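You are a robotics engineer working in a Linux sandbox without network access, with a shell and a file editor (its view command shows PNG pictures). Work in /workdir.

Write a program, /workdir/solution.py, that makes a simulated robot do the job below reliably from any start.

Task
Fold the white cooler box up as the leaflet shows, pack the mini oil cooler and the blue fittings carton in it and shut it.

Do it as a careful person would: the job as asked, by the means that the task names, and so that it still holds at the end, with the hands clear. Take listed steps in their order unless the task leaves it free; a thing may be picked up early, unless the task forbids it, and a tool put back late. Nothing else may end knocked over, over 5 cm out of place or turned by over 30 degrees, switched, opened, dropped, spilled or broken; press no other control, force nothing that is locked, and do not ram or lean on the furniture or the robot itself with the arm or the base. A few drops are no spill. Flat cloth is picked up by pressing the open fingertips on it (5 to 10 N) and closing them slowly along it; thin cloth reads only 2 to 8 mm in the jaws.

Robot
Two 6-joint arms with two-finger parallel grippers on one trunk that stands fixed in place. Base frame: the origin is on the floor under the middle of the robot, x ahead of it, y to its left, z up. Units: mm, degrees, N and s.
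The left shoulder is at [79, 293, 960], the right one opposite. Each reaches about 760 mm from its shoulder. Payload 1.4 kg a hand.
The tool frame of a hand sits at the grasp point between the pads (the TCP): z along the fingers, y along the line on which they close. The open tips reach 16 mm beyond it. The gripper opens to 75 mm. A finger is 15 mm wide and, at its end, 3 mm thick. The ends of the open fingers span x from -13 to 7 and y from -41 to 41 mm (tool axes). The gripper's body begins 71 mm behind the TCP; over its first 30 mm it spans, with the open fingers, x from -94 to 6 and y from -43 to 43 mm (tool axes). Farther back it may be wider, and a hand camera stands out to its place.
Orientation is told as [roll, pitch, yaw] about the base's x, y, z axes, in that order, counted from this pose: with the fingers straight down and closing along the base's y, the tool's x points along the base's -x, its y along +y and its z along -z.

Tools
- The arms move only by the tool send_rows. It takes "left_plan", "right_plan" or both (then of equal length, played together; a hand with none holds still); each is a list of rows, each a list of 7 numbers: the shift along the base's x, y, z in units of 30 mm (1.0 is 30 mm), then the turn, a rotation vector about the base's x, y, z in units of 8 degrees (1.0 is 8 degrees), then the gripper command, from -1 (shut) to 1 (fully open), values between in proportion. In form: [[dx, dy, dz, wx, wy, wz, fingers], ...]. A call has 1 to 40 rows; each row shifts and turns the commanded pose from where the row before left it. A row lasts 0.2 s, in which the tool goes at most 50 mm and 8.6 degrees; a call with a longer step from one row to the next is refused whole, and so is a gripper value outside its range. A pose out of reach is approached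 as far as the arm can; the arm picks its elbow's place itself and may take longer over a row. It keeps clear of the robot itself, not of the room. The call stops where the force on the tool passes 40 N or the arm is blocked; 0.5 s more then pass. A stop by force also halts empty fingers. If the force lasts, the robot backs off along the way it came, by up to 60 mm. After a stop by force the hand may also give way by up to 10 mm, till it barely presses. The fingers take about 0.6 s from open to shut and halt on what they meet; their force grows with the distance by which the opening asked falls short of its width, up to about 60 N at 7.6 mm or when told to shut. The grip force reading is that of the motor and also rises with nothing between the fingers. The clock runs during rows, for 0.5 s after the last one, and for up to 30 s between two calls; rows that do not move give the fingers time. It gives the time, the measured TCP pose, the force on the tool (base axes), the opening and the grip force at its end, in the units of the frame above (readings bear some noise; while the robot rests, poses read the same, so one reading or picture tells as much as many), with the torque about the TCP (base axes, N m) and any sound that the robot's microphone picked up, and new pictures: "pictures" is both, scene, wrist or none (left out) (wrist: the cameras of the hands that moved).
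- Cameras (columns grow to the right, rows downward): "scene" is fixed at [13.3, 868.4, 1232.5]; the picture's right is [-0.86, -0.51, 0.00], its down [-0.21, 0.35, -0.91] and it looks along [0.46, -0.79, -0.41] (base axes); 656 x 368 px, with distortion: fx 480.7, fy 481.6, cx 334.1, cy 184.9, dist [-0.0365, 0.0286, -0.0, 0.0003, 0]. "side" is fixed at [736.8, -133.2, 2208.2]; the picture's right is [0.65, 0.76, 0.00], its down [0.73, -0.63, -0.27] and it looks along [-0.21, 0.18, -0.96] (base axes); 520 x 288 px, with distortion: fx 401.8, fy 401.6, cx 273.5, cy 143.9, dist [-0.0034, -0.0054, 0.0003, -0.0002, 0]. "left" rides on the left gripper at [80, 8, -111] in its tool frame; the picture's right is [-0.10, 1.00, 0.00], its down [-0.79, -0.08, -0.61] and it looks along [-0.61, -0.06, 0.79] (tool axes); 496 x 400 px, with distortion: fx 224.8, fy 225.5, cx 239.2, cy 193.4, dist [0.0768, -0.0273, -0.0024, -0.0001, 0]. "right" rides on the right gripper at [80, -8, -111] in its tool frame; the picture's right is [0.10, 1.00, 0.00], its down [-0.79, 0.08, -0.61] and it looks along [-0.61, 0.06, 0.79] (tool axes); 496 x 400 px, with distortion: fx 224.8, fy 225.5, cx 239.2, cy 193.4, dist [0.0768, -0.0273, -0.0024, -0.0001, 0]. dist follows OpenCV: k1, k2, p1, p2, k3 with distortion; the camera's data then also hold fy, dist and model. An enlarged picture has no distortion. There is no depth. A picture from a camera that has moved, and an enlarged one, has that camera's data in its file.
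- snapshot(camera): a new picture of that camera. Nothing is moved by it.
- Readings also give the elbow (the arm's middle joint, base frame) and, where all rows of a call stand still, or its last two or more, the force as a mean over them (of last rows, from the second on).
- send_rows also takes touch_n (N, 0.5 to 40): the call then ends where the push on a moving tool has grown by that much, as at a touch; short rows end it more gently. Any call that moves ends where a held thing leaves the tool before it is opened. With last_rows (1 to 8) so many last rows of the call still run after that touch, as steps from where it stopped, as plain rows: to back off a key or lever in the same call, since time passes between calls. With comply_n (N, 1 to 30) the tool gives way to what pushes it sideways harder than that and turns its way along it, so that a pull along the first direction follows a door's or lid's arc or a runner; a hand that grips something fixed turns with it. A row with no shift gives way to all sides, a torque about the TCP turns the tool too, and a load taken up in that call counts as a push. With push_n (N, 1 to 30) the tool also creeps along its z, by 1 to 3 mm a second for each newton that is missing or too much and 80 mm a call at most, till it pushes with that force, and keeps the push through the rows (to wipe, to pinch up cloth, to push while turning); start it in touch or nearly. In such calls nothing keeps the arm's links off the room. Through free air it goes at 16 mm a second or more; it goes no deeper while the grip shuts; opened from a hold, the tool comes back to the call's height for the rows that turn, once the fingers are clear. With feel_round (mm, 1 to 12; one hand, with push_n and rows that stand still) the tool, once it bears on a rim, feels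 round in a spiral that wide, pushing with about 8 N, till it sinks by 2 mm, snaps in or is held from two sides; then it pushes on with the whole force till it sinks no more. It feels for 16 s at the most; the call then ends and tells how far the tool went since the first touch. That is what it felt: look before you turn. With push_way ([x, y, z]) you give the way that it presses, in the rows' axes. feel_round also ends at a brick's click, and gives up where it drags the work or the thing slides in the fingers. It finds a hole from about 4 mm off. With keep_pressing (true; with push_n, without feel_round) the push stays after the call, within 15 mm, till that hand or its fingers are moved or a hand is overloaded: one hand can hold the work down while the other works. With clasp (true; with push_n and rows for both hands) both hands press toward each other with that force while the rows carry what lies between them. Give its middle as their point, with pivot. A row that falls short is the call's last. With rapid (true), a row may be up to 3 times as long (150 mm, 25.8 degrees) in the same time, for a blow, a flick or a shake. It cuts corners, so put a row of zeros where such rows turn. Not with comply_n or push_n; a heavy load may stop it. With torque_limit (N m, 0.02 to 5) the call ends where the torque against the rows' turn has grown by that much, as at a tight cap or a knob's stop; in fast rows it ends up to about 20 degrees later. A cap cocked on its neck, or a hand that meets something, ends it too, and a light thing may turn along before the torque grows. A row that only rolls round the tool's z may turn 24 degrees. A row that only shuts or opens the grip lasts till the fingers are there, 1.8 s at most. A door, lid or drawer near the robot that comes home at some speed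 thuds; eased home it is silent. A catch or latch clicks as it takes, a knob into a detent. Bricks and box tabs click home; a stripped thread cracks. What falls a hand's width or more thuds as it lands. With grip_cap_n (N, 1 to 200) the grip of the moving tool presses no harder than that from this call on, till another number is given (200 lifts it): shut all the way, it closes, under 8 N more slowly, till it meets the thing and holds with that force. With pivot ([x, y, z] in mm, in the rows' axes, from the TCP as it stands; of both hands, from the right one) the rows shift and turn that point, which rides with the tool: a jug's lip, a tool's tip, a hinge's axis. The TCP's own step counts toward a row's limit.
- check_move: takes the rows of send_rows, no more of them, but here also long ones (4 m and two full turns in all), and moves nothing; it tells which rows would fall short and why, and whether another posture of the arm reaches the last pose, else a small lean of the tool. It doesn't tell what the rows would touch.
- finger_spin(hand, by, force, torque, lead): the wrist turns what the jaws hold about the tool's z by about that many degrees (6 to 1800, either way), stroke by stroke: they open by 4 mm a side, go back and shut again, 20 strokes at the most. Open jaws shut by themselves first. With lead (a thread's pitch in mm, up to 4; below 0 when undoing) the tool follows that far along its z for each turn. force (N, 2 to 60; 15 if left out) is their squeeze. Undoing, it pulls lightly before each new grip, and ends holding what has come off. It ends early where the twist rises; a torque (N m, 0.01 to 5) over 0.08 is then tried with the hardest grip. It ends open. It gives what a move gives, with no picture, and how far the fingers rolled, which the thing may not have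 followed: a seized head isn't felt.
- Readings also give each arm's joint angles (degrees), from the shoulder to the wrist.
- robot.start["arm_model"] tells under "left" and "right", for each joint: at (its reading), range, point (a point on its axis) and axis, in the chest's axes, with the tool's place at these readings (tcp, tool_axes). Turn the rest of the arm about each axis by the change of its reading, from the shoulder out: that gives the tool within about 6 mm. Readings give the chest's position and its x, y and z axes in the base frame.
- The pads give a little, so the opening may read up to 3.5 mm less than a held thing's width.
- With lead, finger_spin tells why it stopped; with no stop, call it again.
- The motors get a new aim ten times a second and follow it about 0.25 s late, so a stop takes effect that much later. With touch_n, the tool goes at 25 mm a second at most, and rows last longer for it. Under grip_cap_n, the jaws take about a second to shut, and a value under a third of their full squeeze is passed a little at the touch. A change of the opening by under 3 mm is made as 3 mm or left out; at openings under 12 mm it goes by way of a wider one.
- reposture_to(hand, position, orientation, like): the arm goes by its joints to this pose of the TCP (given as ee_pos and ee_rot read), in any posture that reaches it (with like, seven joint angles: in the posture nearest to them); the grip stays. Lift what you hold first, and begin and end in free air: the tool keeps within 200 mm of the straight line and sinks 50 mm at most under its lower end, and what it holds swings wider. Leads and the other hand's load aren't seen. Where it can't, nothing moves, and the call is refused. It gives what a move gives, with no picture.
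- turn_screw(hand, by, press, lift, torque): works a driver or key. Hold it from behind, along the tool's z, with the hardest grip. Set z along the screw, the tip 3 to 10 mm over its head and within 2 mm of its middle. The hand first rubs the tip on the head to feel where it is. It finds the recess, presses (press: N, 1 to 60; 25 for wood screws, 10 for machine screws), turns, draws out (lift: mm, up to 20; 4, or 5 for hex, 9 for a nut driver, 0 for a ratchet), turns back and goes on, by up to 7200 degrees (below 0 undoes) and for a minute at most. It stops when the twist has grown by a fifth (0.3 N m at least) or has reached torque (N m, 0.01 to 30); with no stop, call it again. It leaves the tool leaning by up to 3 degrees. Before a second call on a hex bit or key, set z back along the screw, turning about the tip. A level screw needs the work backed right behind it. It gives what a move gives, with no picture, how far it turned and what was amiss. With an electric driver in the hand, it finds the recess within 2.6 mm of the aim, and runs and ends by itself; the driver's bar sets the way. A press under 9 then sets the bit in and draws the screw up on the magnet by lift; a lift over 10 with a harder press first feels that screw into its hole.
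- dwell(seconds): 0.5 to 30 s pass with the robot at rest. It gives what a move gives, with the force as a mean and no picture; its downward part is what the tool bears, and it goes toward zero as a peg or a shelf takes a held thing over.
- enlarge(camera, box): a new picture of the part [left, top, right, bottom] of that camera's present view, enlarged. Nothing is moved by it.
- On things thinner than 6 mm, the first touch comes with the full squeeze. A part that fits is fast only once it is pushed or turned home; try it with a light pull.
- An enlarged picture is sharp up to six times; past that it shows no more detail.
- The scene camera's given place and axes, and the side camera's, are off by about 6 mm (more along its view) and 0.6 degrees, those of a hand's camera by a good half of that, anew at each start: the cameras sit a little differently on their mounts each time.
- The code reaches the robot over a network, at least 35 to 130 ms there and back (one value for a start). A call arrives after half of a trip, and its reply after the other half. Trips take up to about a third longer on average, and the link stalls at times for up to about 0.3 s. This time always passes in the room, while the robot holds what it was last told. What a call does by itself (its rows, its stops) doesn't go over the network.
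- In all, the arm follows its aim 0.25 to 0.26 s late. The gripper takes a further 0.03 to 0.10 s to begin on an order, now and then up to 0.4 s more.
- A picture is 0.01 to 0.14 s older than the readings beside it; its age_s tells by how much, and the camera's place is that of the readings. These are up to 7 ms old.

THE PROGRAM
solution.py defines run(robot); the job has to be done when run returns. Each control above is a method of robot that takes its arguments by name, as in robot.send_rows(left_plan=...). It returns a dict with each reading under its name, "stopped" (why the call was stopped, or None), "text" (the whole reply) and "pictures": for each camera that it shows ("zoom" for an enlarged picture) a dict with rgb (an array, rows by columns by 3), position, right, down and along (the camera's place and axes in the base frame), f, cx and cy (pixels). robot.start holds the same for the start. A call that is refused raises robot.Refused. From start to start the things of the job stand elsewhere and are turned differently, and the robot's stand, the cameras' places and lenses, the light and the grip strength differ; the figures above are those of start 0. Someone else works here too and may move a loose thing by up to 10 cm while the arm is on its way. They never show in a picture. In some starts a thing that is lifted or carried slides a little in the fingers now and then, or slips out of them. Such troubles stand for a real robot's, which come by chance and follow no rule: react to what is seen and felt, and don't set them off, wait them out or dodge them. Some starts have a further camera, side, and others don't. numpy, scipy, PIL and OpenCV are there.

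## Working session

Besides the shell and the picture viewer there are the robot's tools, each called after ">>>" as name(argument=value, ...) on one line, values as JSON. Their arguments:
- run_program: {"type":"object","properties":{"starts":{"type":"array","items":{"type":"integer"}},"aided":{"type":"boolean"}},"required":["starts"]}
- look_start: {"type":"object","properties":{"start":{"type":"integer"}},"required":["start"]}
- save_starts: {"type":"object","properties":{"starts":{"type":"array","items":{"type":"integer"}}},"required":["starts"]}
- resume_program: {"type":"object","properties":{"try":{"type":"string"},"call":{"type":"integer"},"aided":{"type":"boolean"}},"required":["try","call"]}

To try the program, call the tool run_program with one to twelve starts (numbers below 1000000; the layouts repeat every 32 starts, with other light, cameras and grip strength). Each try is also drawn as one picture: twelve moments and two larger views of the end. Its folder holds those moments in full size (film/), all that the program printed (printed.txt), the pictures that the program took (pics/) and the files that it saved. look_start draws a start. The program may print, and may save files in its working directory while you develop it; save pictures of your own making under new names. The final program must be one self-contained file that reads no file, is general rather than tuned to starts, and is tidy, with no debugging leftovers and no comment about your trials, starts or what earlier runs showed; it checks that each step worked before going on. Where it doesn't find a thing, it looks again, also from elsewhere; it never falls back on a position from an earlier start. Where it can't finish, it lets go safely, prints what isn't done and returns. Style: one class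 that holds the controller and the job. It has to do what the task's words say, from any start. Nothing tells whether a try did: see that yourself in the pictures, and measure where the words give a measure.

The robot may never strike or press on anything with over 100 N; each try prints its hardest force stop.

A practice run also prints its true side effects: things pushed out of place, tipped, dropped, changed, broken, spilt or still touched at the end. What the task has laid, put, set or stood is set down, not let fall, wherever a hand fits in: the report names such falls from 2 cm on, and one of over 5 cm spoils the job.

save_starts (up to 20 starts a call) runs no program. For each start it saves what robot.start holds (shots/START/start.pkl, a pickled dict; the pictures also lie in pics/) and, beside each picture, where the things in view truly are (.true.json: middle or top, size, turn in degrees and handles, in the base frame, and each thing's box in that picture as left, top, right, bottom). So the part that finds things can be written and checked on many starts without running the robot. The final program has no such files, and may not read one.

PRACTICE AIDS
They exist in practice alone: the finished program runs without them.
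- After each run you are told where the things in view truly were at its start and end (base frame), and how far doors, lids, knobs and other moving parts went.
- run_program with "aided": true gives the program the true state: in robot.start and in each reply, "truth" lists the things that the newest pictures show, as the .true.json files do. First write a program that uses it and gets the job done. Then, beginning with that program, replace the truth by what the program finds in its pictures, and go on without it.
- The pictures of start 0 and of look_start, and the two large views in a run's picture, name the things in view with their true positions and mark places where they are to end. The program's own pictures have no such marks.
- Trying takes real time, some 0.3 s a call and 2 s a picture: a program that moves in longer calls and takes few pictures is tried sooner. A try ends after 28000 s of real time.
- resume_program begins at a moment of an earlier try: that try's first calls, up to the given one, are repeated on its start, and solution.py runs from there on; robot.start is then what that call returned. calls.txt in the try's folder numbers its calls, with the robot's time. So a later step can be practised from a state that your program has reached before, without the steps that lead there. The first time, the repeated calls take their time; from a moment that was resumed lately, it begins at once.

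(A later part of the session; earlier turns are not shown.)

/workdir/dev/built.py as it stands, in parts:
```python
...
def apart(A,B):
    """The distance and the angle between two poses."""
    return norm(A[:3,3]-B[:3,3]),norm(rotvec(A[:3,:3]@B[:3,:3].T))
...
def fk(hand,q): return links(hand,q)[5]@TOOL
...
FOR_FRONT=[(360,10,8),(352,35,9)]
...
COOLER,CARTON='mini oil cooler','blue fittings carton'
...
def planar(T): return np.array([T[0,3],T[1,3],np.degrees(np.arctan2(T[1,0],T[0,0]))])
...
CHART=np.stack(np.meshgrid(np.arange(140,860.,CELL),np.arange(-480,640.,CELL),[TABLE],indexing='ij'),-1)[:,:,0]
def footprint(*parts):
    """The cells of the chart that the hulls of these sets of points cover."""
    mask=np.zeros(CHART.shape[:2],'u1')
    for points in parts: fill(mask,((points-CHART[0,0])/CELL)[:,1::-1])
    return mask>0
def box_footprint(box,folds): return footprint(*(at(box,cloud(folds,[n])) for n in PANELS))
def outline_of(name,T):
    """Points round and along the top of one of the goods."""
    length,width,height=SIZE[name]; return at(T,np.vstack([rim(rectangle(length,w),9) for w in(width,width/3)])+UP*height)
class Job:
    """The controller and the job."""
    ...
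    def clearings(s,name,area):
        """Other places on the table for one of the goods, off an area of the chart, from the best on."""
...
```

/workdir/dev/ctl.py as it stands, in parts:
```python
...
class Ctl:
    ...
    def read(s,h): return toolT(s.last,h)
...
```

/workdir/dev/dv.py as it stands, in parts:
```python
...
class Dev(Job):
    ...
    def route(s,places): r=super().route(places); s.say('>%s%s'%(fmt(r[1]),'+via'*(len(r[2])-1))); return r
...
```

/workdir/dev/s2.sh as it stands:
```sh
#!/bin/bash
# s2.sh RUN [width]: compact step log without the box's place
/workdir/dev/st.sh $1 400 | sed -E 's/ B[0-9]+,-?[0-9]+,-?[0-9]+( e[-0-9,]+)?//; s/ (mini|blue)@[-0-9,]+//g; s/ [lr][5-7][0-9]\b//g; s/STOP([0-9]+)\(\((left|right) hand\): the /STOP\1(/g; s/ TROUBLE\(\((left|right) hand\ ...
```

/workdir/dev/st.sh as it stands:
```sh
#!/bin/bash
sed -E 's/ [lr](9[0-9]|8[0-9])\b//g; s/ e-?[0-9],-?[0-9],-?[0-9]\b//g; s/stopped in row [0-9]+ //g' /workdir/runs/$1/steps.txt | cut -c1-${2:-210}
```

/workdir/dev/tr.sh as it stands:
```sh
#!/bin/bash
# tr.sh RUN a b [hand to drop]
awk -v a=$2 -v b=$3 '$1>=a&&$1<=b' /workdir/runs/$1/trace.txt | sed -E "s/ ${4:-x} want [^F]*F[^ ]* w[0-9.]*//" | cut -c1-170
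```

```bash
cd /workdir; for n in 0 16; do echo == $n; dev/st.sh 082_start$n 235 | tail -n +2; done
```

```text
== 0
 >380,215,-105+via >375,215,-80 >375,215,-80 slid to 427,183,-51 B452,186,-48 e-2,-11,-2 [27 t37]
 slid to 375,215,-80 B396,208,-75 [36 t51]
 nipLS:L(0,0,-1,50) B397,207,-74 LS25+0 [52 t75]
 >365,150,-90 slid to 365,150,-90 B371,152,-89 [61 t92]
 turnLS:L(0,12,-1,15) B371,153,-89 LS86-1 LF-4-6 LB-5-5 [76 t138]
 >380,215,-105 carry:L(LS,20,0,-1) B381,221,-103 LF-4-6 [86 t151]
 nipRS:L(0,0,1,50) B383,222,-104 LF-3-7 RS16-1 [97 t169]
 turnRS:L(0,-22,1,15) B389,215,-105 RS93-1 RF-44+41 RB-44+0 [118 t221]
 >352,35,9 shiftmin:R(24,-1,0,24) mini@511,-96,753,-24,0 r79 mini@589,-146,753,2,0 B389,215,-105 RF-44+41 [138 t248]
 shiftblu:R(24,-1,0,24) blue@360,-95,753,-100,0 r74 blue@567,-49,753,-178,0 B389,215,-105 RF-44+41 [156 t276]
 carry:R(RS,20,30,-1) r64 B356,43,10 RF-44+41 [171 t295]
 earRF:R(0,1,0,152) r58 r77 r79 l66 r77 B356,43,10 RS88-0 RF-44+129? [203 t350]
 earLF:R(0,-1,28,152) B354,42,10 LF88+0 RF-44+129? [236 t406]
 earLB:R(0,-1,0,152) r75 r71 r79 B354,42,10 LB88+0 RF-44+129? [267 t468]
 earRB:L(0,1,0,152) r53 l35 l55 B355,43,10 RF-44+129? RB87+0 [300 t528]
 nipWT:R(26,-7,1,42) B354,43,10 WT6-2 RF-44+129? [326 t567]
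 nipWT:R(26,0,1,42) B355,42,10 WT11+0 IW7-1 RF-44+134 [340 t591]
 hoistWT:R(0,0,1,15,75) r64 r71 B355,41,11 FW39+1 RF-44+132 [358 t622]
 roll:R(20,0,-1) l64 r79 TROUBLE(the inner wall does not go down) DECIDE(52,29,29) l77 r0! r78 r58 B348,77,12 FW49+1 WT50-13 IW10+14 RS84-0 RF-44+134? [399 t691]
 roll:R(0,0,-1) r76 TROUBLE(the inner wall does not go down) DECIDE(43,35,36) l78 r0! r60 B344,109,13 WT52-16 IW10+18 RF-44+134? [440 t763]
 roll:R(20,12,-1) r79 TROUBLE(the inner wall does not go down) r60 DECIDE(49,38,27) l73 r0! B339,129,13 WT53-8 IW10+7 RF-44+134? [478 t840]
 roll:R(-20,0,-1) r25! TROUBLE(the inner wall does not go down) r74 DECIDE(47,70,99) r77 B338,148,12 WT54-11 IW10+94 RF-44+136 [506 t885]
 roll:R(0,25,-1) l7! r31! TROUBLE(something is not where it was) l5! r30! l53 r69 B338,153,13 e3,-11,-2 WT54-14 IW10+95 RF-44+136 [514 t917]
 roll:R(-20,12,-1) l15! r30! TROUBLE(something is not where it was) l15! r31! l47 r77 B337,154,13 e3,-11,-2 WT54-14 IW10+93 RF-44+136 [522 t936]
 roll:R(20,25,-1) l16! r29! TROUBLE(something is not where it was) l16! r31! r79 B336,159,13 WT54-15 IW10+92 RF-44+136 [530 t956]
 roll:R(0,12,-1) l10! r38! TROUBLE(something is not where it was) l12! r37! l52 r77 B336,163,13 e3,-10,-2 WT54-14 IW10+90 RF-44+136 [538 t974]
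 roll:R(0,25,-1) l8! r33! TROUBLE(something is not where it was) l6! r33! l39 r48 B335,166,13 e4,-12,-2 WT54-14 IW10+88 RF-44+135 [546 t994]
 UNFINISHED Unfinished('lock the front wall')
== 16
 >380,215,-105 >375,215,-80 >375,215,-80 STOP27((right hand): the arm was blocked) TROUBLE((right hand): the arm w) l55 B475,266,-44 [32 t36]
 l48 r77 STOP36((right hand): the arm was blocked) TROUBLE((right hand): the arm w) B473,266,-44 [41 t47]
 STOP46((right hand): the arm was blocke) TROUBLE((right hand): the arm ) B422,213,-63 [51 t64]
 slid to 375,215,-80 r57 B394,211,-72 [60 t77]
 STOP65((right hand): the arm was blocked) TROUBLE((right hand): the arm w) B385,216,-76 [70 t90]
 nipLS:L(0,0,-1,50) B385,216,-76 LS25-0 [85 t113]
 turnLS:L(48,0,-1,28) B381,223,-76 LF-9-1 LS87-4 LB-9-1 [99 t158]
 >380,215,-105 shiftmin:L(36,-1,0,24) l0! mini!12 mini@677,17,753,160,0 NOTALLOWED TROUBLE(the robot has no room for this posture) l0! B381,223,-76 [105 t168]
 dragmin:R(0,40,90) r0! mini@677,17,753,160,0 r0! STOP116((right hand): the arm was blocked) TROUBLE((right hand): the arm w) r0! mini@599,-15,753,160,0 B381,223,-76 [122 t204]
 shiftmin:L(36,-1,0,10) l0! mini@599,-15,753,160,0 l0! mini@371,-95,753,-179,0 B381,223,-76 [142 t231]
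 carry:L(LS,20,0,-1) l76 B383,221,-104 [155 t247]
 nipRS:L(0,0,1,50) B384,223,-104 RS18-0 [169 t268]
 turnRS:L(0,-12,1,15) B381,213,-105 RF-43+33 RS94-0 RB-43+31 [185 t315]
 >352,35,9 shiftmin:R(36,-1,0,24) mini@371,-95,753,-179,0 mini@605,-68,753,-149,0 B381,213,-105 RF-43+33 [205 t342]
 shiftblu:R(0,-1,0,24) blue@484,-6,753,121,0 r78 blue@427,-50,753,-149,0 B381,213,-105 RF-43+33 [224 t375]
 shiftblu:L(0,1,0,24) l0! blue@427,-50,753,-149,0 l0! l0! blue@380,-52,753,-149,0 r79 B381,213,-105 RF-43+41 [247 t411]
 shiftblu:L(0,1,0,24) l0! blue@380,-52,753,-149,0 l0! l0! blue@417,-54,753,-149,0 B381,213,-105 RF-43+41 [266 t444]
 shiftblu:L(0,1,180,24) l0! blue@417,-54,753,-149,0 l0! blue@384,-51,753,31,0 B381,213,-105 RF-43+41 [284 t480]
 shiftblu:L(0,-1,180,24) l68 blue@384,-51,753,31,0 STOP297((left hand): the held thing left) TROUBLE((left hand): the held ) blue!15 blue@386,-18,753,-54,0 B381,213,-105 RF-43+41 [298 t506]
 shiftblu:R(0,1,180,24) r69 blue@386,-18,753,-54,0 r64 blue@405,-53,753,-149,0 B381,213,-105 RF-43+41 [318 t539]
 shiftblu:L(0,1,0,24) l0! blue@405,-53,753,-149,0 l0! l0! blue@359,-55,753,-149,0 B381,213,-105 RF-43+41 [339 t574]
 shiftblu:L(0,1,0,24) l0! blue@359,-55,753,-149,0 l0! l0! blue@396,-55,753,-149,0 B381,213,-105 RF-43+41 [359 t607]
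 UNFINISHED Unfinished('move the blue fittings carton aside')
```

```bash
cd /workdir; for n in 1 14; do echo == $n; dev/s2.sh 082_start$n 170 | tail -n +2 | grep -v "^ \(nip[RL][SW]\|ear[RL][FB]\):[^ ]* [A-Z]*[0-9]*[-+][0-9] \["; done
```

```text
== 1
 >355,75,-50 >428,-20,-46 >355,75,-50 shiftblu:R(0,-1,0,24) TROUBLE(the blue fittings carton is not in the f) blue!15 [27 t39]
 slid to 409,51,-17 [36 t53]
 slid to 355,75,-50 [45 t67]
 nipRS:R(48,0,1,50) STOP54(held thing lef) RS20+1 [57 t84]
 turnRS:R(0,-12,1,15) RB-12+2 RF-12-1 RS88-1 [73 t132]
 >428,-20,-46 carry:R(RS,20,15,-1) [85 t146]
 turnLS:R(48,22,-1,15) LS85-0 LF-1-9 [112 t212]
 >360,10,8 carry:L(LS,20,0,1) [127 t232]
 nipWT:R(26,-7,1,42) IW3+2 WT7-2 [219 t407]
 nipWT:R(26,0,1,42) IW13-6 WT11+4 [234 t429]
 hoistWT:R(0,0,1,15,75) IW15-9 FW37+2 [251 t462]
 roll:R(-20,12,-1) DECIDE(89,80,99) LS88-2 IW102-3 WT77+3 FW90-0 RF90+0 RS90+2 [283 t506]
 seat:R(0,0,-1) HEARD(click, click) IW88+11 WT91-12 [295 t527]
 dragmin:R(0,40,0) r0! r0! r0! IW88+11 WT91-12 [311 t554]
 shiftmin:R(36,-1,0,24) r0! r0! IW88+11 WT91-13 [330 t579]
 MISPLACE shiftblu:R(0,-1,0,24) IW88+11 WT91-12 [347 t600]
 dragblu:R(0,15,0) IW88+8 WT91-13 [361 t622]
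 >530,0,50 carry:R(LS,-25,0,-1) IW88+11 WT91-11 [372 t638]
 nipRW:L(0,0,-1,50) IW88+11 WT91-11 RW27-0 [383 t659]
 turnRW:L(0,12,-1,28) IW88+11 WT91-11 RW95+0 [397 t687]
 nipLW:L(0,0,1,50) LW28+0 IW88+11 WT91-11 [409 t706]
 turnLW:L(0,0,1,28) LW95+1 IW88+11 WT91-11 [426 t736]
 nipTK:L(0,0,1,34) TK20-2 IW88+11 WT91-11 [441 t759]
 turnTK:L(30,-12,-1,15) TK52-3 IW88+11 WT91-11 [459 t786]
 >410,10,10 carry:R(LS,-25,0,-1) IW88+11 WT91-11 [472 t806]
 IW88+11 WT91-11 [473 t806]
 liftTK:L(0,15,-1,0.72) BW26-0 TK45+6 IW88+11 WT91-11 [490 t842]
 IW88+11 WT91-11 [492 t842]
 push:L(0,0,-90,32) tuck:R(0,12,-1) stop:L(0,0,-1) DECIDE(88,94,86) BW87+0 LID95-0 TK84+2 IW88+11 WT91-11 [534 t908]
 DONE
== 14
 >380,215,-105 >375,90,-102 >375,90,-102 shiftmin:R(0,-1,0,24) [34 t50]
 slid to 375,90,-102 [43 t65]
 nipLS:L(0,0,-1,50) l43 LS25+0 [54 t83]
 turnLS:L(0,12,-1,15) LF-13+1 LS88-0 LB-13-0 [72 t132]
 >380,215,-105 carry:L(LS,20,0,-1) [87 t148]
 nipRS:L(0,0,1,50) STOP96(force on the to) RS14+0 [99 t162]
 turnRS:L(0,-12,1,15) RS89-0 RF-14+1 RB-15-1 [132 t232]
 >352,35,9 shiftmin:R(24,-1,0,24) r44! STOP144(held thing left) mini!15 mini!120 mini!15 [148 t258]
 shiftmin:R(12,-1,0,24) r0! r0! r0! e12,1,2 [168 t287]
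 carry:R(RS,0,15,-1) [178 t304]
 earLB:R(0,-1,0,152) SHORT229(row 3 (row 3: the arm would meet the robot's body; short by 8.0 mm and 0.0 degrees)) TROUBLE(a row fell short) LB-13+13 [237 t410]
 earLB:L(-12,-1,28,152) l41 LB87-0 [256 t450]
 nipWT:R(26,-7,1,42) IW14-7 [286 t506]
 hoistWT:R(0,-12,1,28,75) IW16-7 FW37+1 [306 t538]
 roll:R(0,0,-1) DECIDE(90,80,99) IW100-1 WT78+1 FW90+1 [336 t583]
 seat:L(0,0,-1) HEARD(click, click) IW85+14 WT94-15 [349 t603]
 shiftmin:R(24,-1,0,24) r0! TROUBLE(things have moved) r0! IW85+14 WT94-16 [355 t610]
 shiftmin:R(24,-1,0,24) r0! r0! IW85+14 WT94-16 [372 t632]
 MISPLACE shiftblu:R(0,-1,0,24) r24! r0! STOP383(held thing left) blue!15 IW85+14 WT94-16 [384 t648]
 MISPLACE shiftblu:R(0,-1,0,24) r29! r10! LF90-7 IW85+14 WT94-15 [403 t670]
 dragblu:R(0,15,0) IW85+12 WT94-16 [422 t695]
 >528,70,54 carry:L(RS,20,-15,1) IW85+14 WT94-14 [437 t714]
 nipRW:L(0,0,-1,50) IW85+14 WT94-14 RW26-1 [449 t733]
 turnRW:L(0,12,-1,28) IW85+14 WT94-14 RW96+0 [465 t763]
 nipLW:L(0,0,1,50) IW85+14 WT94-14 LW27+0 [479 t784]
 turnLW:L(-20,0,1,28) IW85+14 WT94-14 LW96+0 [497 t815]
 nipTK:L(0,0,-1,34) IW85+14 WT94-14 TK17-13 [510 t838]
 nipTK:L(0,0,1,34) IW85+14 WT94-14 TK28-0 [524 t864]
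 turnTK:L(30,-12,-1,15) IW85+14 WT94-14 TK53-2 [539 t889]
 >410,50,10 carry:R(LS,20,0,-1) IW85+14 WT94-14 [553 t909]
 IW85+14 WT94-14 [554 t909]
 liftTK:L(0,15,-1,0.72) IW85+14 WT94-14 BW26-0 TK45+9 [571 t944]
 IW85+14 WT94-14 TK45+9 [573 t944]
 push:L(0,0,-90,32) tuck:R(0,12,-1) stop:L(0,0,-1) DECIDE(89,93,61) IW85+14 WT94-13 RS90+7 RB89-3 BW87+1 LID95+1 TK84-18 [622 t1018]
 DONE
```

```bash
cd /workdir; dev/tr.sh 082_start16 22 66 | grep -v "^[0-9]* t[0-9]* . want[^|]*w1[12]" | cut -c1-165 | head -30; grep -h "STOPTEXT" runs/082_start16/trace.txt | head -1 | cut -c1-600; python3 - <<'E'
import sys; sys.path.insert(0,'/workdir/dev')
from dv import *
s=Dev(None,('082_start16',205)); s.tried[(352,35,9)]=0
c,place,stops,area=Job.route(s,FOR_FRONT); im=np.zeros((*area.shape,3),'u1'); im[s.blocked]=(90,90,90); im[area]=(120,60,0); im[box_footprint(s.box,s.folds)]=255
for n,T in s.goods.items(): im[footprint(outline_of(n,T))]=(0,0,255)
im[(CHART[...,:2]<s.edges).any(2)]//=2; im[(CHART[...,:2]<s.edges).any(2)]+=20
G=s.clearings(CARTON,area); print(len(G),s.edges,place,[planar(g) for g in G[:8]])
for g in G: im[footprint(outline_of(CARTON,g))]=(0,255,0)
cv2.imwrite('/tmp/c.png',cv2.resize(im[::-1,::-1],None,fx=3,fy=3,interpolation=0))
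E
```

```text
24 t27 l want -105,195,68 at -105,197,71 F2,4,1 w0.0 r want 115,-0,65 at 114,2,68 F-1,-1,0 w0.0 |  B476,266,-44 t0
27 STOPTEXT time: 30.7 | left_ee_pos: [537.8, 485.2, 760.8] | left_ee_rot: [-8.7, -8.5, 71.8] | left_wrist_force: [0.6, 0.0, -0.5] | left_moment: [-0.01, 0.01, 0.0] 
27 t31 l want -226,204,1 at -224,202,6 F-0,-0,0 w0.0 r want 66,170,2 at 67,168,2 F-0,2,0 w0.0 |  B476,266,-44 t0
33 t38 l want -105,195,68 at -107,192,65 F2,3,-1 w0.0 r want 115,-0,65 at 116,-5,57 F-0,6,0 w0.0 |  B475,266,-44 t0
36 STOPTEXT time: 41.9 | left_ee_pos: [534.8, 485.5, 760.8] | left_ee_rot: [-8.3, -8.7, 71.5] | left_wrist_force: [-0.2, -0.4, -0.4] | left_moment: [0.01, -0.04, 0.0
36 t42 l want -223,205,1 at -224,201,4 F-0,0,0 w0.0 r want 69,172,2 at 68,170,0 F-0,2,-1 w0.0 |  B475,266,-44 t0
42 t50 l want -45,267,67 at -46,266,64 F0,2,0 w0.0 r want 115,-0,65 at 115,-8,51 F-0,5,0 w0.0 |  B473,266,-44 t0
45 t53 l want -217,296,2 at -220,289,0 F-0,-2,-14 w0.0 r want 68,171,2 at 72,165,-8 F2,3,-8 w0.0 |  B473,266,-44 t0
46 STOPTEXT time: 59.4 | left_ee_pos: [640.7, 313.3, 762.7] | left_ee_rot: [-21.3, -17.3, 55.1] | left_wrist_force: [-0.4, -0.4, -0.7] | left_moment: [0.01, -0.04, 0
46 t59 l want -45,267,2 at -42,277,6 F-0,1,1 w0.0 r want 115,-0,2 at 119,7,1 F-0,-0,-0 w0.0 |  B425,215,-63 t0
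52 t68 l want -115,92,68 at -115,81,64 F-1,-2,1 w0.0 r want 115,-0,67 at 115,-12,56 F-1,5,1 w0.0 |  B422,213,-63 t0
55 t71 l want -121,100,1 at -121,91,0 F0,-2,-13 w0.0 r want 126,75,2 at 130,66,-5 F1,-2,-13 w0.0 |  B422,212,-63 t0
56 t74 l want -115,92,1 at -112,80,-1 F5,-5,-15 w0.0 r want 115,0,2 at 123,-1,-5 F-2,-6,-11 w0.0 |  B394,212,-72 t0
57 t75 l want -112,80,-1 at -116,85,0 F1,1,-14 w0.0 r want 123,-1,-5 at 127,3,-6 F-0,2,-12 w0.0 |  B394,212,-72 t0
58 t77 l want -112,80,68 at -113,76,65 F-1,-1,1 w0.0 r want 123,-1,67 at 127,-3,64 F-1,-0,0 w0.0 |  B394,211,-72 t0
61 t80 l want -115,0,68 at -117,-4,65 F-0,-2,1 w0.0 r want 115,92,66 at 116,90,62 F-1,1,-0 w0.0 |  B394,211,-72 t0
64 t83 l want -102,2,1 at -104,-7,1 F1,0,-16 w0.0 r want 116,120,2 at 123,112,-5 F-0,2,-12 w0.0 |  B394,211,-73 t0
65 STOPTEXT time: 85.3 | left_ee_pos: [353.6, 330.1, 759.7] | left_ee_rot: [-9.1, -6.6, 56.8] | left_wrist_force: [-0.1, 0.0, -0.2] | left_moment: [-0.04, 0.01, 0.0]
65 t85 l want -115,-0,1 at -107,-5,3 F0,0,0 w0.0 r want 115,92,2 at 116,101,3 F-1,1,0 w0.0 |  B386,215,-76 t0
27 STOPTEXT time: 30.7 | left_ee_pos: [537.8, 485.2, 760.8] | left_ee_rot: [-8.7, -8.5, 71.8] | left_wrist_force: [0.6, 0.0, -0.5] | left_moment: [-0.01, 0.01, 0.0] | left_width: 0.0 | left_grip_force: 35.9 | left_joint angles: [-24.7, 61.8, 0.0, 61.1, 45.0, 90.3, 46.4] | left_elbow: [290.0, 404.9, 1085.1] | right_ee_pos: [549.7, 183.1, 774.1] | right_ee_rot: [44.0, -29.8, -14.3] | right_wrist_force: [-1.2, -1.4, 0.0] | right_moment: [-0.01, -0.02, 0.0
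0 [ 240. -165.] (352, 35, 9) []
```

View /tmp/c.png

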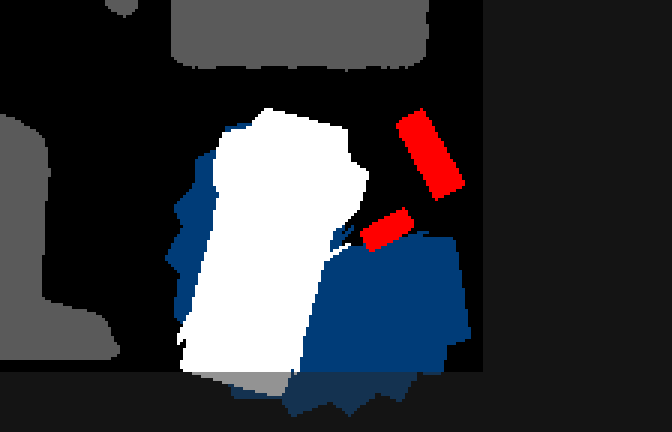

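```bash
cd /workdir; grep -h "STOPTEXT" runs/082_start16/trace.txt | head -0; python3 - <<'E'
import sys,pickle; sys.path.insert(0,'/workdir/dev')
from dv import *
J=pickle.load(open('runs/082_start16/jl.pkl','rb'))
for n,h,qc,qw,q,lag,F,miss in J:
    if h=='right' and(n in(24,27,33,36,42,45,46,52,55,56,61,64,65) or 106<=n<=117): print(n,'cmd',qc,'want',qw,'is',q,'F',F)
J=pickle.load(open('runs/081_start10/jl.pkl','rb'))
for n,h,qc,qw,q,lag,F,miss in J:
    if n in(20,21): print(n,h,'cmd',qc,'want',qw,'is',q,'F',F)
E
grep -B1 -A3 "^27 \|^28 " runs/082_start16/calls.txt | head; grep -h "STOP" runs/081_start10/trace.txt | grep "##" | cut -c1-200
```

```text
24 cmd [40.3 75.3 35.7 17.5 84.  45.4] want [40.1 74.4 36.3 18.1 83.5 45. ] is [40.3 74.6 35.4 18.5 83.8 45. ] F [0. 0. 0.]
27 cmd [40.5 83.9 41.4 19.7 85.3 43.9] want [40.4 79.4 38.7 10.9 83.4 45.4] is [40.5 78.4 40.7  9.8 83.8 45.5] F [ -0.   -0.  -12.5]
33 cmd [40.  74.3 35.7 19.8 83.  45.4] want [40.3 73.5 36.2 19.3 83.5 45.5] is [40.3 73.4 37.3 19.7 83.8 45.4] F [0. 0. 0.]
36 cmd [40.3 83.8 41.3 19.9 85.2 44. ] want [40.3 79.3 38.6 11.  83.5 45.5] is [40.4 79.9 37.3 12.4 83.4 45.6] F [ -0.   -0.  -12.5]
42 cmd [40.2 74.  36.1 19.8 83.4 45. ] want [40.2 73.1 36.6 19.3 83.5 45.4] is [40.2 73.9 36.6 21.  83.3 45.1] F [0. 0. 0.]
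45 cmd [40.1 83.4 42.1 19.6 85.3 43.9] want [40.1 79.  39.4 10.7 83.5 45.4] is [40.2 79.6 38.7 12.9 83.9 45. ] F [ -0.   -0.  -12.5]
46 cmd [ 45.8  48.4 115.  -15.   81.1  43.1] want [ 44.9  44.8 111.9 -27.6  82.4  44.4] is [ 44.5  45.1 111.5 -27.7  83.5  44.5] F [ -6.5  -2.3 -12.5]
52 cmd [40.  63.3 45.4 45.6 84.8 43.6] want [40.2 62.4 46.  45.  84.3 44. ] is [40.5 63.7 45.2 47.6 83.8 43.5] F [0. 0. 0.]
55 cmd [40.2 71.7 56.1 39.4 87.6 42.7] want [40.2 66.6 53.1 33.7 84.3 44.1] is [40.3 67.  53.2 35.5 84.4 43.5] F [ -0.   -0.  -12.5]
56 cmd [47.2 57.7 83.5 31.2 82.  42.8] want [45.4 53.  80.  20.4 84.1 43.7] is [45.  53.8 79.5 21.8 84.5 43.5] F [ -6.7   0.1 -12.5]
61 cmd [38.6 61.7 53.9 25.3 83.  45. ] want [38.8 60.8 54.4 25.8 83.5 44.6] is [38.8 61.2 54.1 26.7 83.4 44.5] F [0. 0. 0.]
64 cmd [38.9 71.7 61.2 24.6 86.2 43.1] want [38.9 66.7 58.1 16.3 83.5 44.6] is [38.9 66.9 58.2 18.6 83.8 44.5] F [ -0.   -0.  -12.5]
65 cmd [41.5 65.1 73.  21.4 82.3 43.3] want [40.3 60.9 69.9 10.4 83.4 44.5] is [39.8 61.2 69.6  8.9 83.5 44.8] F [ -6.3  -0.7 -12.5]
106 cmd [22.3 73.  38.2 25.8 83.2 89.3] want [22.  72.1 38.8 26.3 82.7 88.9] is [22.  72.3 39.3 25.6 83.2 89. ] F [0. 0. 0.]
108 cmd [21.4 77.4 36.3 23.2 83.3 89.4] want [21.6 76.6 36.9 23.8 82.8 89. ] is [21.7 77.2 35.5 24.2 83.3 89.3] F [0. 0. 0.]
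109 cmd [21.4 76.  37.  23.  82.6 88.8] want [21.6 76.6 36.9 23.8 82.8 89. ] is [21.6 77.4 36.2 23.6 82.9 89. ] F [0. 0. 0.]
110 cmd [21.5 75.6 37.4 24.3 82.5 88.8] want [21.6 76.6 36.9 23.8 82.8 89. ] is [21.6 77.  36.6 24.6 82.8 88.8] F [0. 0. 0.]
112 cmd [21.5 75.6 37.4 24.3 82.5 88.8] want [21.6 76.6 36.9 23.8 82.8 89. ] is [21.6 76.8 36.4 25.1 82.8 88.8] F [0. 0. 0.]
113 cmd [21.5 75.5 37.6 23.6 82.5 89. ] want [21.6 76.6 36.9 23.8 82.8 89. ] is [21.6 76.5 37.2 23.6 82.7 88.9] F [0. 0. 0.]
114 cmd [21.6 75.9 36.3 24.  82.7 89.1] want [21.6 76.6 36.9 23.8 82.8 89. ] is [21.8 76.  35.2 24.2 82.8 88.8] F [0. 0. 0.]
115 cmd [22.1 58.1 89.6  6.8 86.  87.5] want [22.  53.9 86.7 -3.2 83.  89.3] is [22.  54.1 86.7 -1.9 83.2 88.9] F [ -0.  -0. -12.]
116 cmd [22.  58.7 89.6  8.1 86.3 87. ] want [22.  54.1 86.7 -1.9 83.2 88.9] is [21.9 53.7 86.8 -3.6 82.3 89.3] F [ -0.  -0. -12.]
117 cmd [21.5 46.2 92.7 -2.3 82.2 89. ] want [21.7 47.3 92.1 -2.4 82.2 89.1] is [21.7 47.4 92.4 -0.9 82.7 88.8] F [0. 0. 0.]
20 left cmd [12.8 65.4 69.4 34.5 91.1 39.7] want [12.7 60.6 66.7 30.1 88.8 40.6] is [12.6 60.8 66.1 31.9 89.  40.4] F [ -0.   -0.  -12.5]
20 right cmd [19.  52.4 89.9 33.6 91.2 40. ] want [19.  48.6 87.9 33.  88.7 40.4] is [19.1 48.2 88.4 33.5 89.3 40.5] F [ -0.   -0.  -12.5]
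21 left cmd [ 12.   44.1 111.6  22.6  90.2  37.7] want [ 12.   39.9 107.8  10.   88.4  39.5] is [ 12.2  40.1 107.    9.1  89.   40.2] F [ -6.6   1.7 -12.5]
21 right cmd [ 25.   44.1 107.8  33.7  86.5  39.4] want [ 23.8  39.9 104.4  25.2  88.5  39.9] is [ 23.5  39.8 103.8  27.   88.   40.1] F [ -6.5   1.6 -12.5]
26 27.3 s snapshot
27 30.7 s send_rows
28 32.7 s send_rows
29 34.8 s send_rows
30 35.8 s send_rows
31 35.9 s snapshot
##  >355,-10,-62 >375,90,-102 >355,-10,-62 l99 r95 STOP21(stopped in row 18 (left hand): the arm was blocked) TROUBLE(stopped in row 18 (left hand): the arm w) l98 r99 B358,-8,-65 e7,-1,0 [26 t38]
```

```bash
cd /workdir; python3 - <<'E'
import sys,pickle,glob,re; sys.path.insert(0,'/workdir/dev')
from dv import *
ok=[];bad=[]
for d in sorted(glob.glob('runs/0[78][0-9]_*')):
    if int(d[5:8])<75: continue
    try: J=pickle.load(open(d+'/jl.pkl','rb')); st=open(d+'/steps.txt').read()+open(d+'/trace.txt').read()
    except: continue
    blocked={int(a):b for a,b in re.findall(r'STOP(\d+)\(stopped in row \d+ \((\w+) hand\): the arm',st)}
    for n,h,qc,qw,q,lag,F,miss in J:
        if qc is None or qw is None: continue
        a=apart(fk(h,qc),fk(h,q)); b=apart(fk(h,qc),fk(h,qw))
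        if blocked.get(n)==h: bad.append((d[5:],n,h[0],np.round(b),np.round(a),np.round(F)))
        elif n not in blocked and a[0]>95: ok.append((round(a[0]),round(a[1]),d[5:],n,np.round(F).tolist(),np.round(fk(h,qc)[:3,3]-fk(h,q)[:3,3]).tolist()))
for b in bad: print(b)
ok.sort(reverse=True); print(len(ok)); 
for o in ok[:14]: print(o)
E
```

```text
('081_start10', 21, 'l', array([108.,  21.]), array([118.,  22.]), array([ -7.,   2., -12.]))
('082_start16', 27, 'r', array([109.,  16.]), array([108.,  16.]), array([ -0.,  -0., -12.]))
('082_start16', 36, 'r', array([109.,  16.]), array([107.,  15.]), array([ -0.,  -0., -12.]))
('082_start16', 46, 'r', array([109.,  19.]), array([112.,  20.]), array([ -6.,  -2., -12.]))
('082_start16', 65, 'r', array([109.,  18.]), array([116.,  20.]), array([ -6.,  -1., -12.]))
('082_start16', 116, 'r', array([109.,  18.]), array([120.,  20.]), array([ -0.,  -0., -12.]))
530
(183, 61, '082_start14', 144, [0.0, 0.0, 0.0], [179.0, -37.0, -15.0])
(156, 45, '082_start14', 383, [0.0, 0.0, 0.0], [-80.0, 134.0, -6.0])
(111, 16, '080_start12', 78, [-0.0, -0.0, -26.0], [-47.0, -15.0, -99.0])
(110, 18, '081_start10', 90, [-0.0, -0.0, -26.0], [-21.0, -50.0, -96.0])
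(109, 20, '079_start8', 49, [-0.0, -0.0, -33.0], [-20.0, -37.0, -101.0])
(109, 15, '075_start1', 63, [-0.0, -0.0, -26.0], [-37.0, -1.0, -102.0])
(108, 18, '075_start1', 289, [-0.0, 0.0, -12.0], [-71.0, -24.0, -78.0])
(108, 17, '081_start13', 89, [-0.0, -0.0, -26.0], [-17.0, -50.0, -94.0])
(108, 14, '082_start1', 67, [-0.0, -0.0, -26.0], [-39.0, -2.0, -101.0])
(107, 24, '079_start3', 88, [-0.0, -0.0, -33.0], [-19.0, 57.0, -89.0])
(107, 18, '081_start10', 52, [-0.0, -0.0, -26.0], [-31.0, 24.0, -100.0])
(107, 16, '075_start5', 81, [-0.0, -0.0, -26.0], [-54.0, -17.0, -90.0])
(107, 15, '082_start1', 106, [-0.0, -0.0, -26.0], [-19.0, -47.0, -94.0])
(106, 20, '080_start8', 47, [-0.0, -0.0, -26.0], [-20.0, -37.0, -97.0])
```

```bash
cd /workdir; dev/tr.sh 082_start14 92 99; dev/st.sh 082_start14 300 | sed -n 7,9p;  dev/tr.sh 082_start14 222 233 | cut -c1-150; echo; dev/tr.sh 082_start0 106 116; dev/tr.sh 082_start16 178 184; dev/tr.sh 082_start14 124 131
```

```text
92 t153 l want 86,-0,13 at 86,0,12 F0,1,0 w57.7 |  B374,208,-105 t0
94 t154 l want 85,0,13 at 86,0,12 F1,1,-1 w57.7 |  B374,208,-105 t0
95 t156 l want 85,0,1 at 88,1,-0 F1,2,-20 w57.7 |  B374,208,-105 t0
96 STOPTEXT time: 159.8 | left_ee_pos: [344.7, 109.2, 770.7] | left_ee_rot: [-37.1, 4.2, -14.0] | left_wrist_force: [0.2, 0.1, -0.7] | left_moment: [-0.03, 0.07, 0.0] | l
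96 t160 l want 85,-0,2 at 90,-3,2 F0,-0,1 w40.2 | RS14 B375,209,-106 t0
97 t162 l want 96,-1,46 at 90,1,41 F-0,1,1 w52.4 |  B375,209,-106 t0
98 t162 l want 96,-1,70 at 90,-1,65 F-0,1,1 w52.4 |  B375,209,-106 t0
 nipRS:L(0,0,1,50) l71 STOP96((left hand): the force on the to) TROUBLE((left hand): the force) B375,209,-106 RS14+0 [99 t162]
 nipRS:L(48,0,1,50) B376,210,-106 RS36-0 [114 t184]
 turnRS:L(0,-12,1,15) B376,208,-106 RS89-0 RF-14+1 RB-15-1 [132 t232]
222 t393 l want -0,185,15 at -1,185,16 F0,1,0 w0.0 |  B346,33,8 t0
223 t395 l want -0,185,1 at 0,187,-1 F1,-0,-11 w0.0 |  B346,33,8 t0
224 t396 l want -0,185,1 at 0,187,-1 F-0,-2,-11 w0.0 r want -101,98,57 at -101,98,55 F-0,-1,-1 w29.9 |  B346,33,8 t0
225 t397 r want -101,98,57 at -99,99,59 F-0,-2,0 w29.9 |  B346,33,8 t0
226 t398 r want -101,98,57 at -102,100,58 F-0,-1,0 w29.9 |  B346,33,8 t0
228 t399 l want 0,185,1 at 0,187,-1 F-0,-1,-11 w0.0 r want -101,98,57 at -102,99,57 F1,0,-1 w29.9 |  B346,33,8 t0
229 t400 l want 0,185,1 at 0,187,-1 F0,-1,-12 w0.0 r want -100,98,28 at -102,98,38 F-0,2,-2 w29.9 |  B346,33,8 t0
230 t402 r want -103,98,71 at -101,101,75 F-2,-1,1 w41.6 |  B346,33,8 t0
231 t404 l want -0,205,24 at 1,203,25 F-0,1,0 w0.0 |  B346,33,8 t0
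232 t405 l want -0,205,70 at 1,203,71 F0,-1,1 w0.0 |  B346,33,8 t0

106 t179 l want 135,0,22 at 136,1,24 F-2,-1,2 w22.3 |  B383,222,-104 t0
107 t180 l want 120,0,9 at 122,2,11 F-2,-1,0 w22.3 |  B383,222,-104 t0
108 t185 l want 71,0,19 at 67,10,24 F-1,-0,-5 w1.9 | RS137 RF-2 RB-2 B392,220,-103 t0
109 t186 l want 67,0,14 at 62,9,16 F1,2,-28 w2.7 | RS143 RF-11 RB-11 B392,220,-103 t0
111 t214 l want 72,0,20 at 72,7,22 F-1,-1,-3 w2.7 | RS138 RF-44 RB-44 B389,215,-105 t0
112 t216 l want 91,0,28 at 95,6,34 F1,3,-9 w2.7 | RS94 B389,215,-105 t0
113 t217 l want 90,0,58 at 91,0,56 F0,-0,1 w20.2 |  B389,215,-105 t0
114 t218 l want 90,0,69 at 91,1,68 F0,-1,0 w20.2 |  B389,215,-105 t0
116 t221 l want 58,-59,238 at 60,-58,239 F0,-1,1 w75.0 r want 384,39,238 at 375,37,238 F-0,-1,1 w75.0 |  B389,215,-105 t0
178 t282 l want 72,-0,18 at 69,6,22 F1,0,-4 w2.1 | RF-2 RS137 RB-2 B388,219,-104 t0
179 t284 l want 68,-0,13 at 65,6,14 F2,0,-26 w2.8 | RF-14 RS144 RB-14 B388,219,-104 t0
181 t311 l want 73,-0,19 at 78,0,22 F1,-0,-4 w2.4 | RF-43 RS137 RB-43 B380,213,-105 t0
182 t313 l want 91,-0,27 at 99,-0,32 F-0,3,-6 w2.4 | RS94 B381,213,-105 t0
183 t314 l want 91,-0,57 at 93,2,60 F0,0,1 w19.6 |  B381,213,-105 t0
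184 t315 l want 91,-0,70 at 93,2,72 F1,0,1 w19.6 |  B381,213,-105 t0
124 t194 l want 110,0,15 at 112,1,17 F-0,-0,-1 w22.3 |  B376,210,-106 t0
125 t199 l want 74,0,16 at 70,3,18 F-0,0,-3 w2.1 | RS138 RF-2 RB-2 B377,211,-105 t0
126 t201 l want 71,0,12 at 66,2,11 F0,2,-28 w2.8 | RS143 RF-12 RB-12 B377,211,-105 t0
128 t228 l want 75,0,17 at 74,2,18 F0,-1,-3 w2.8 | RS136 RF-14 RB-15 B376,208,-106 t0
129 t230 l want 91,0,23 at 92,1,26 F1,2,-8 w2.8 | RS92 B376,208,-106 t0
130 t231 l want 91,0,53 at 89,-2,52 F1,-1,0 w20.2 | RS89 B376,208,-106 t0
131 t232 l want 91,0,70 at 89,-2,68 F1,-0,0 w20.2 |  B376,208,-106 t0
```

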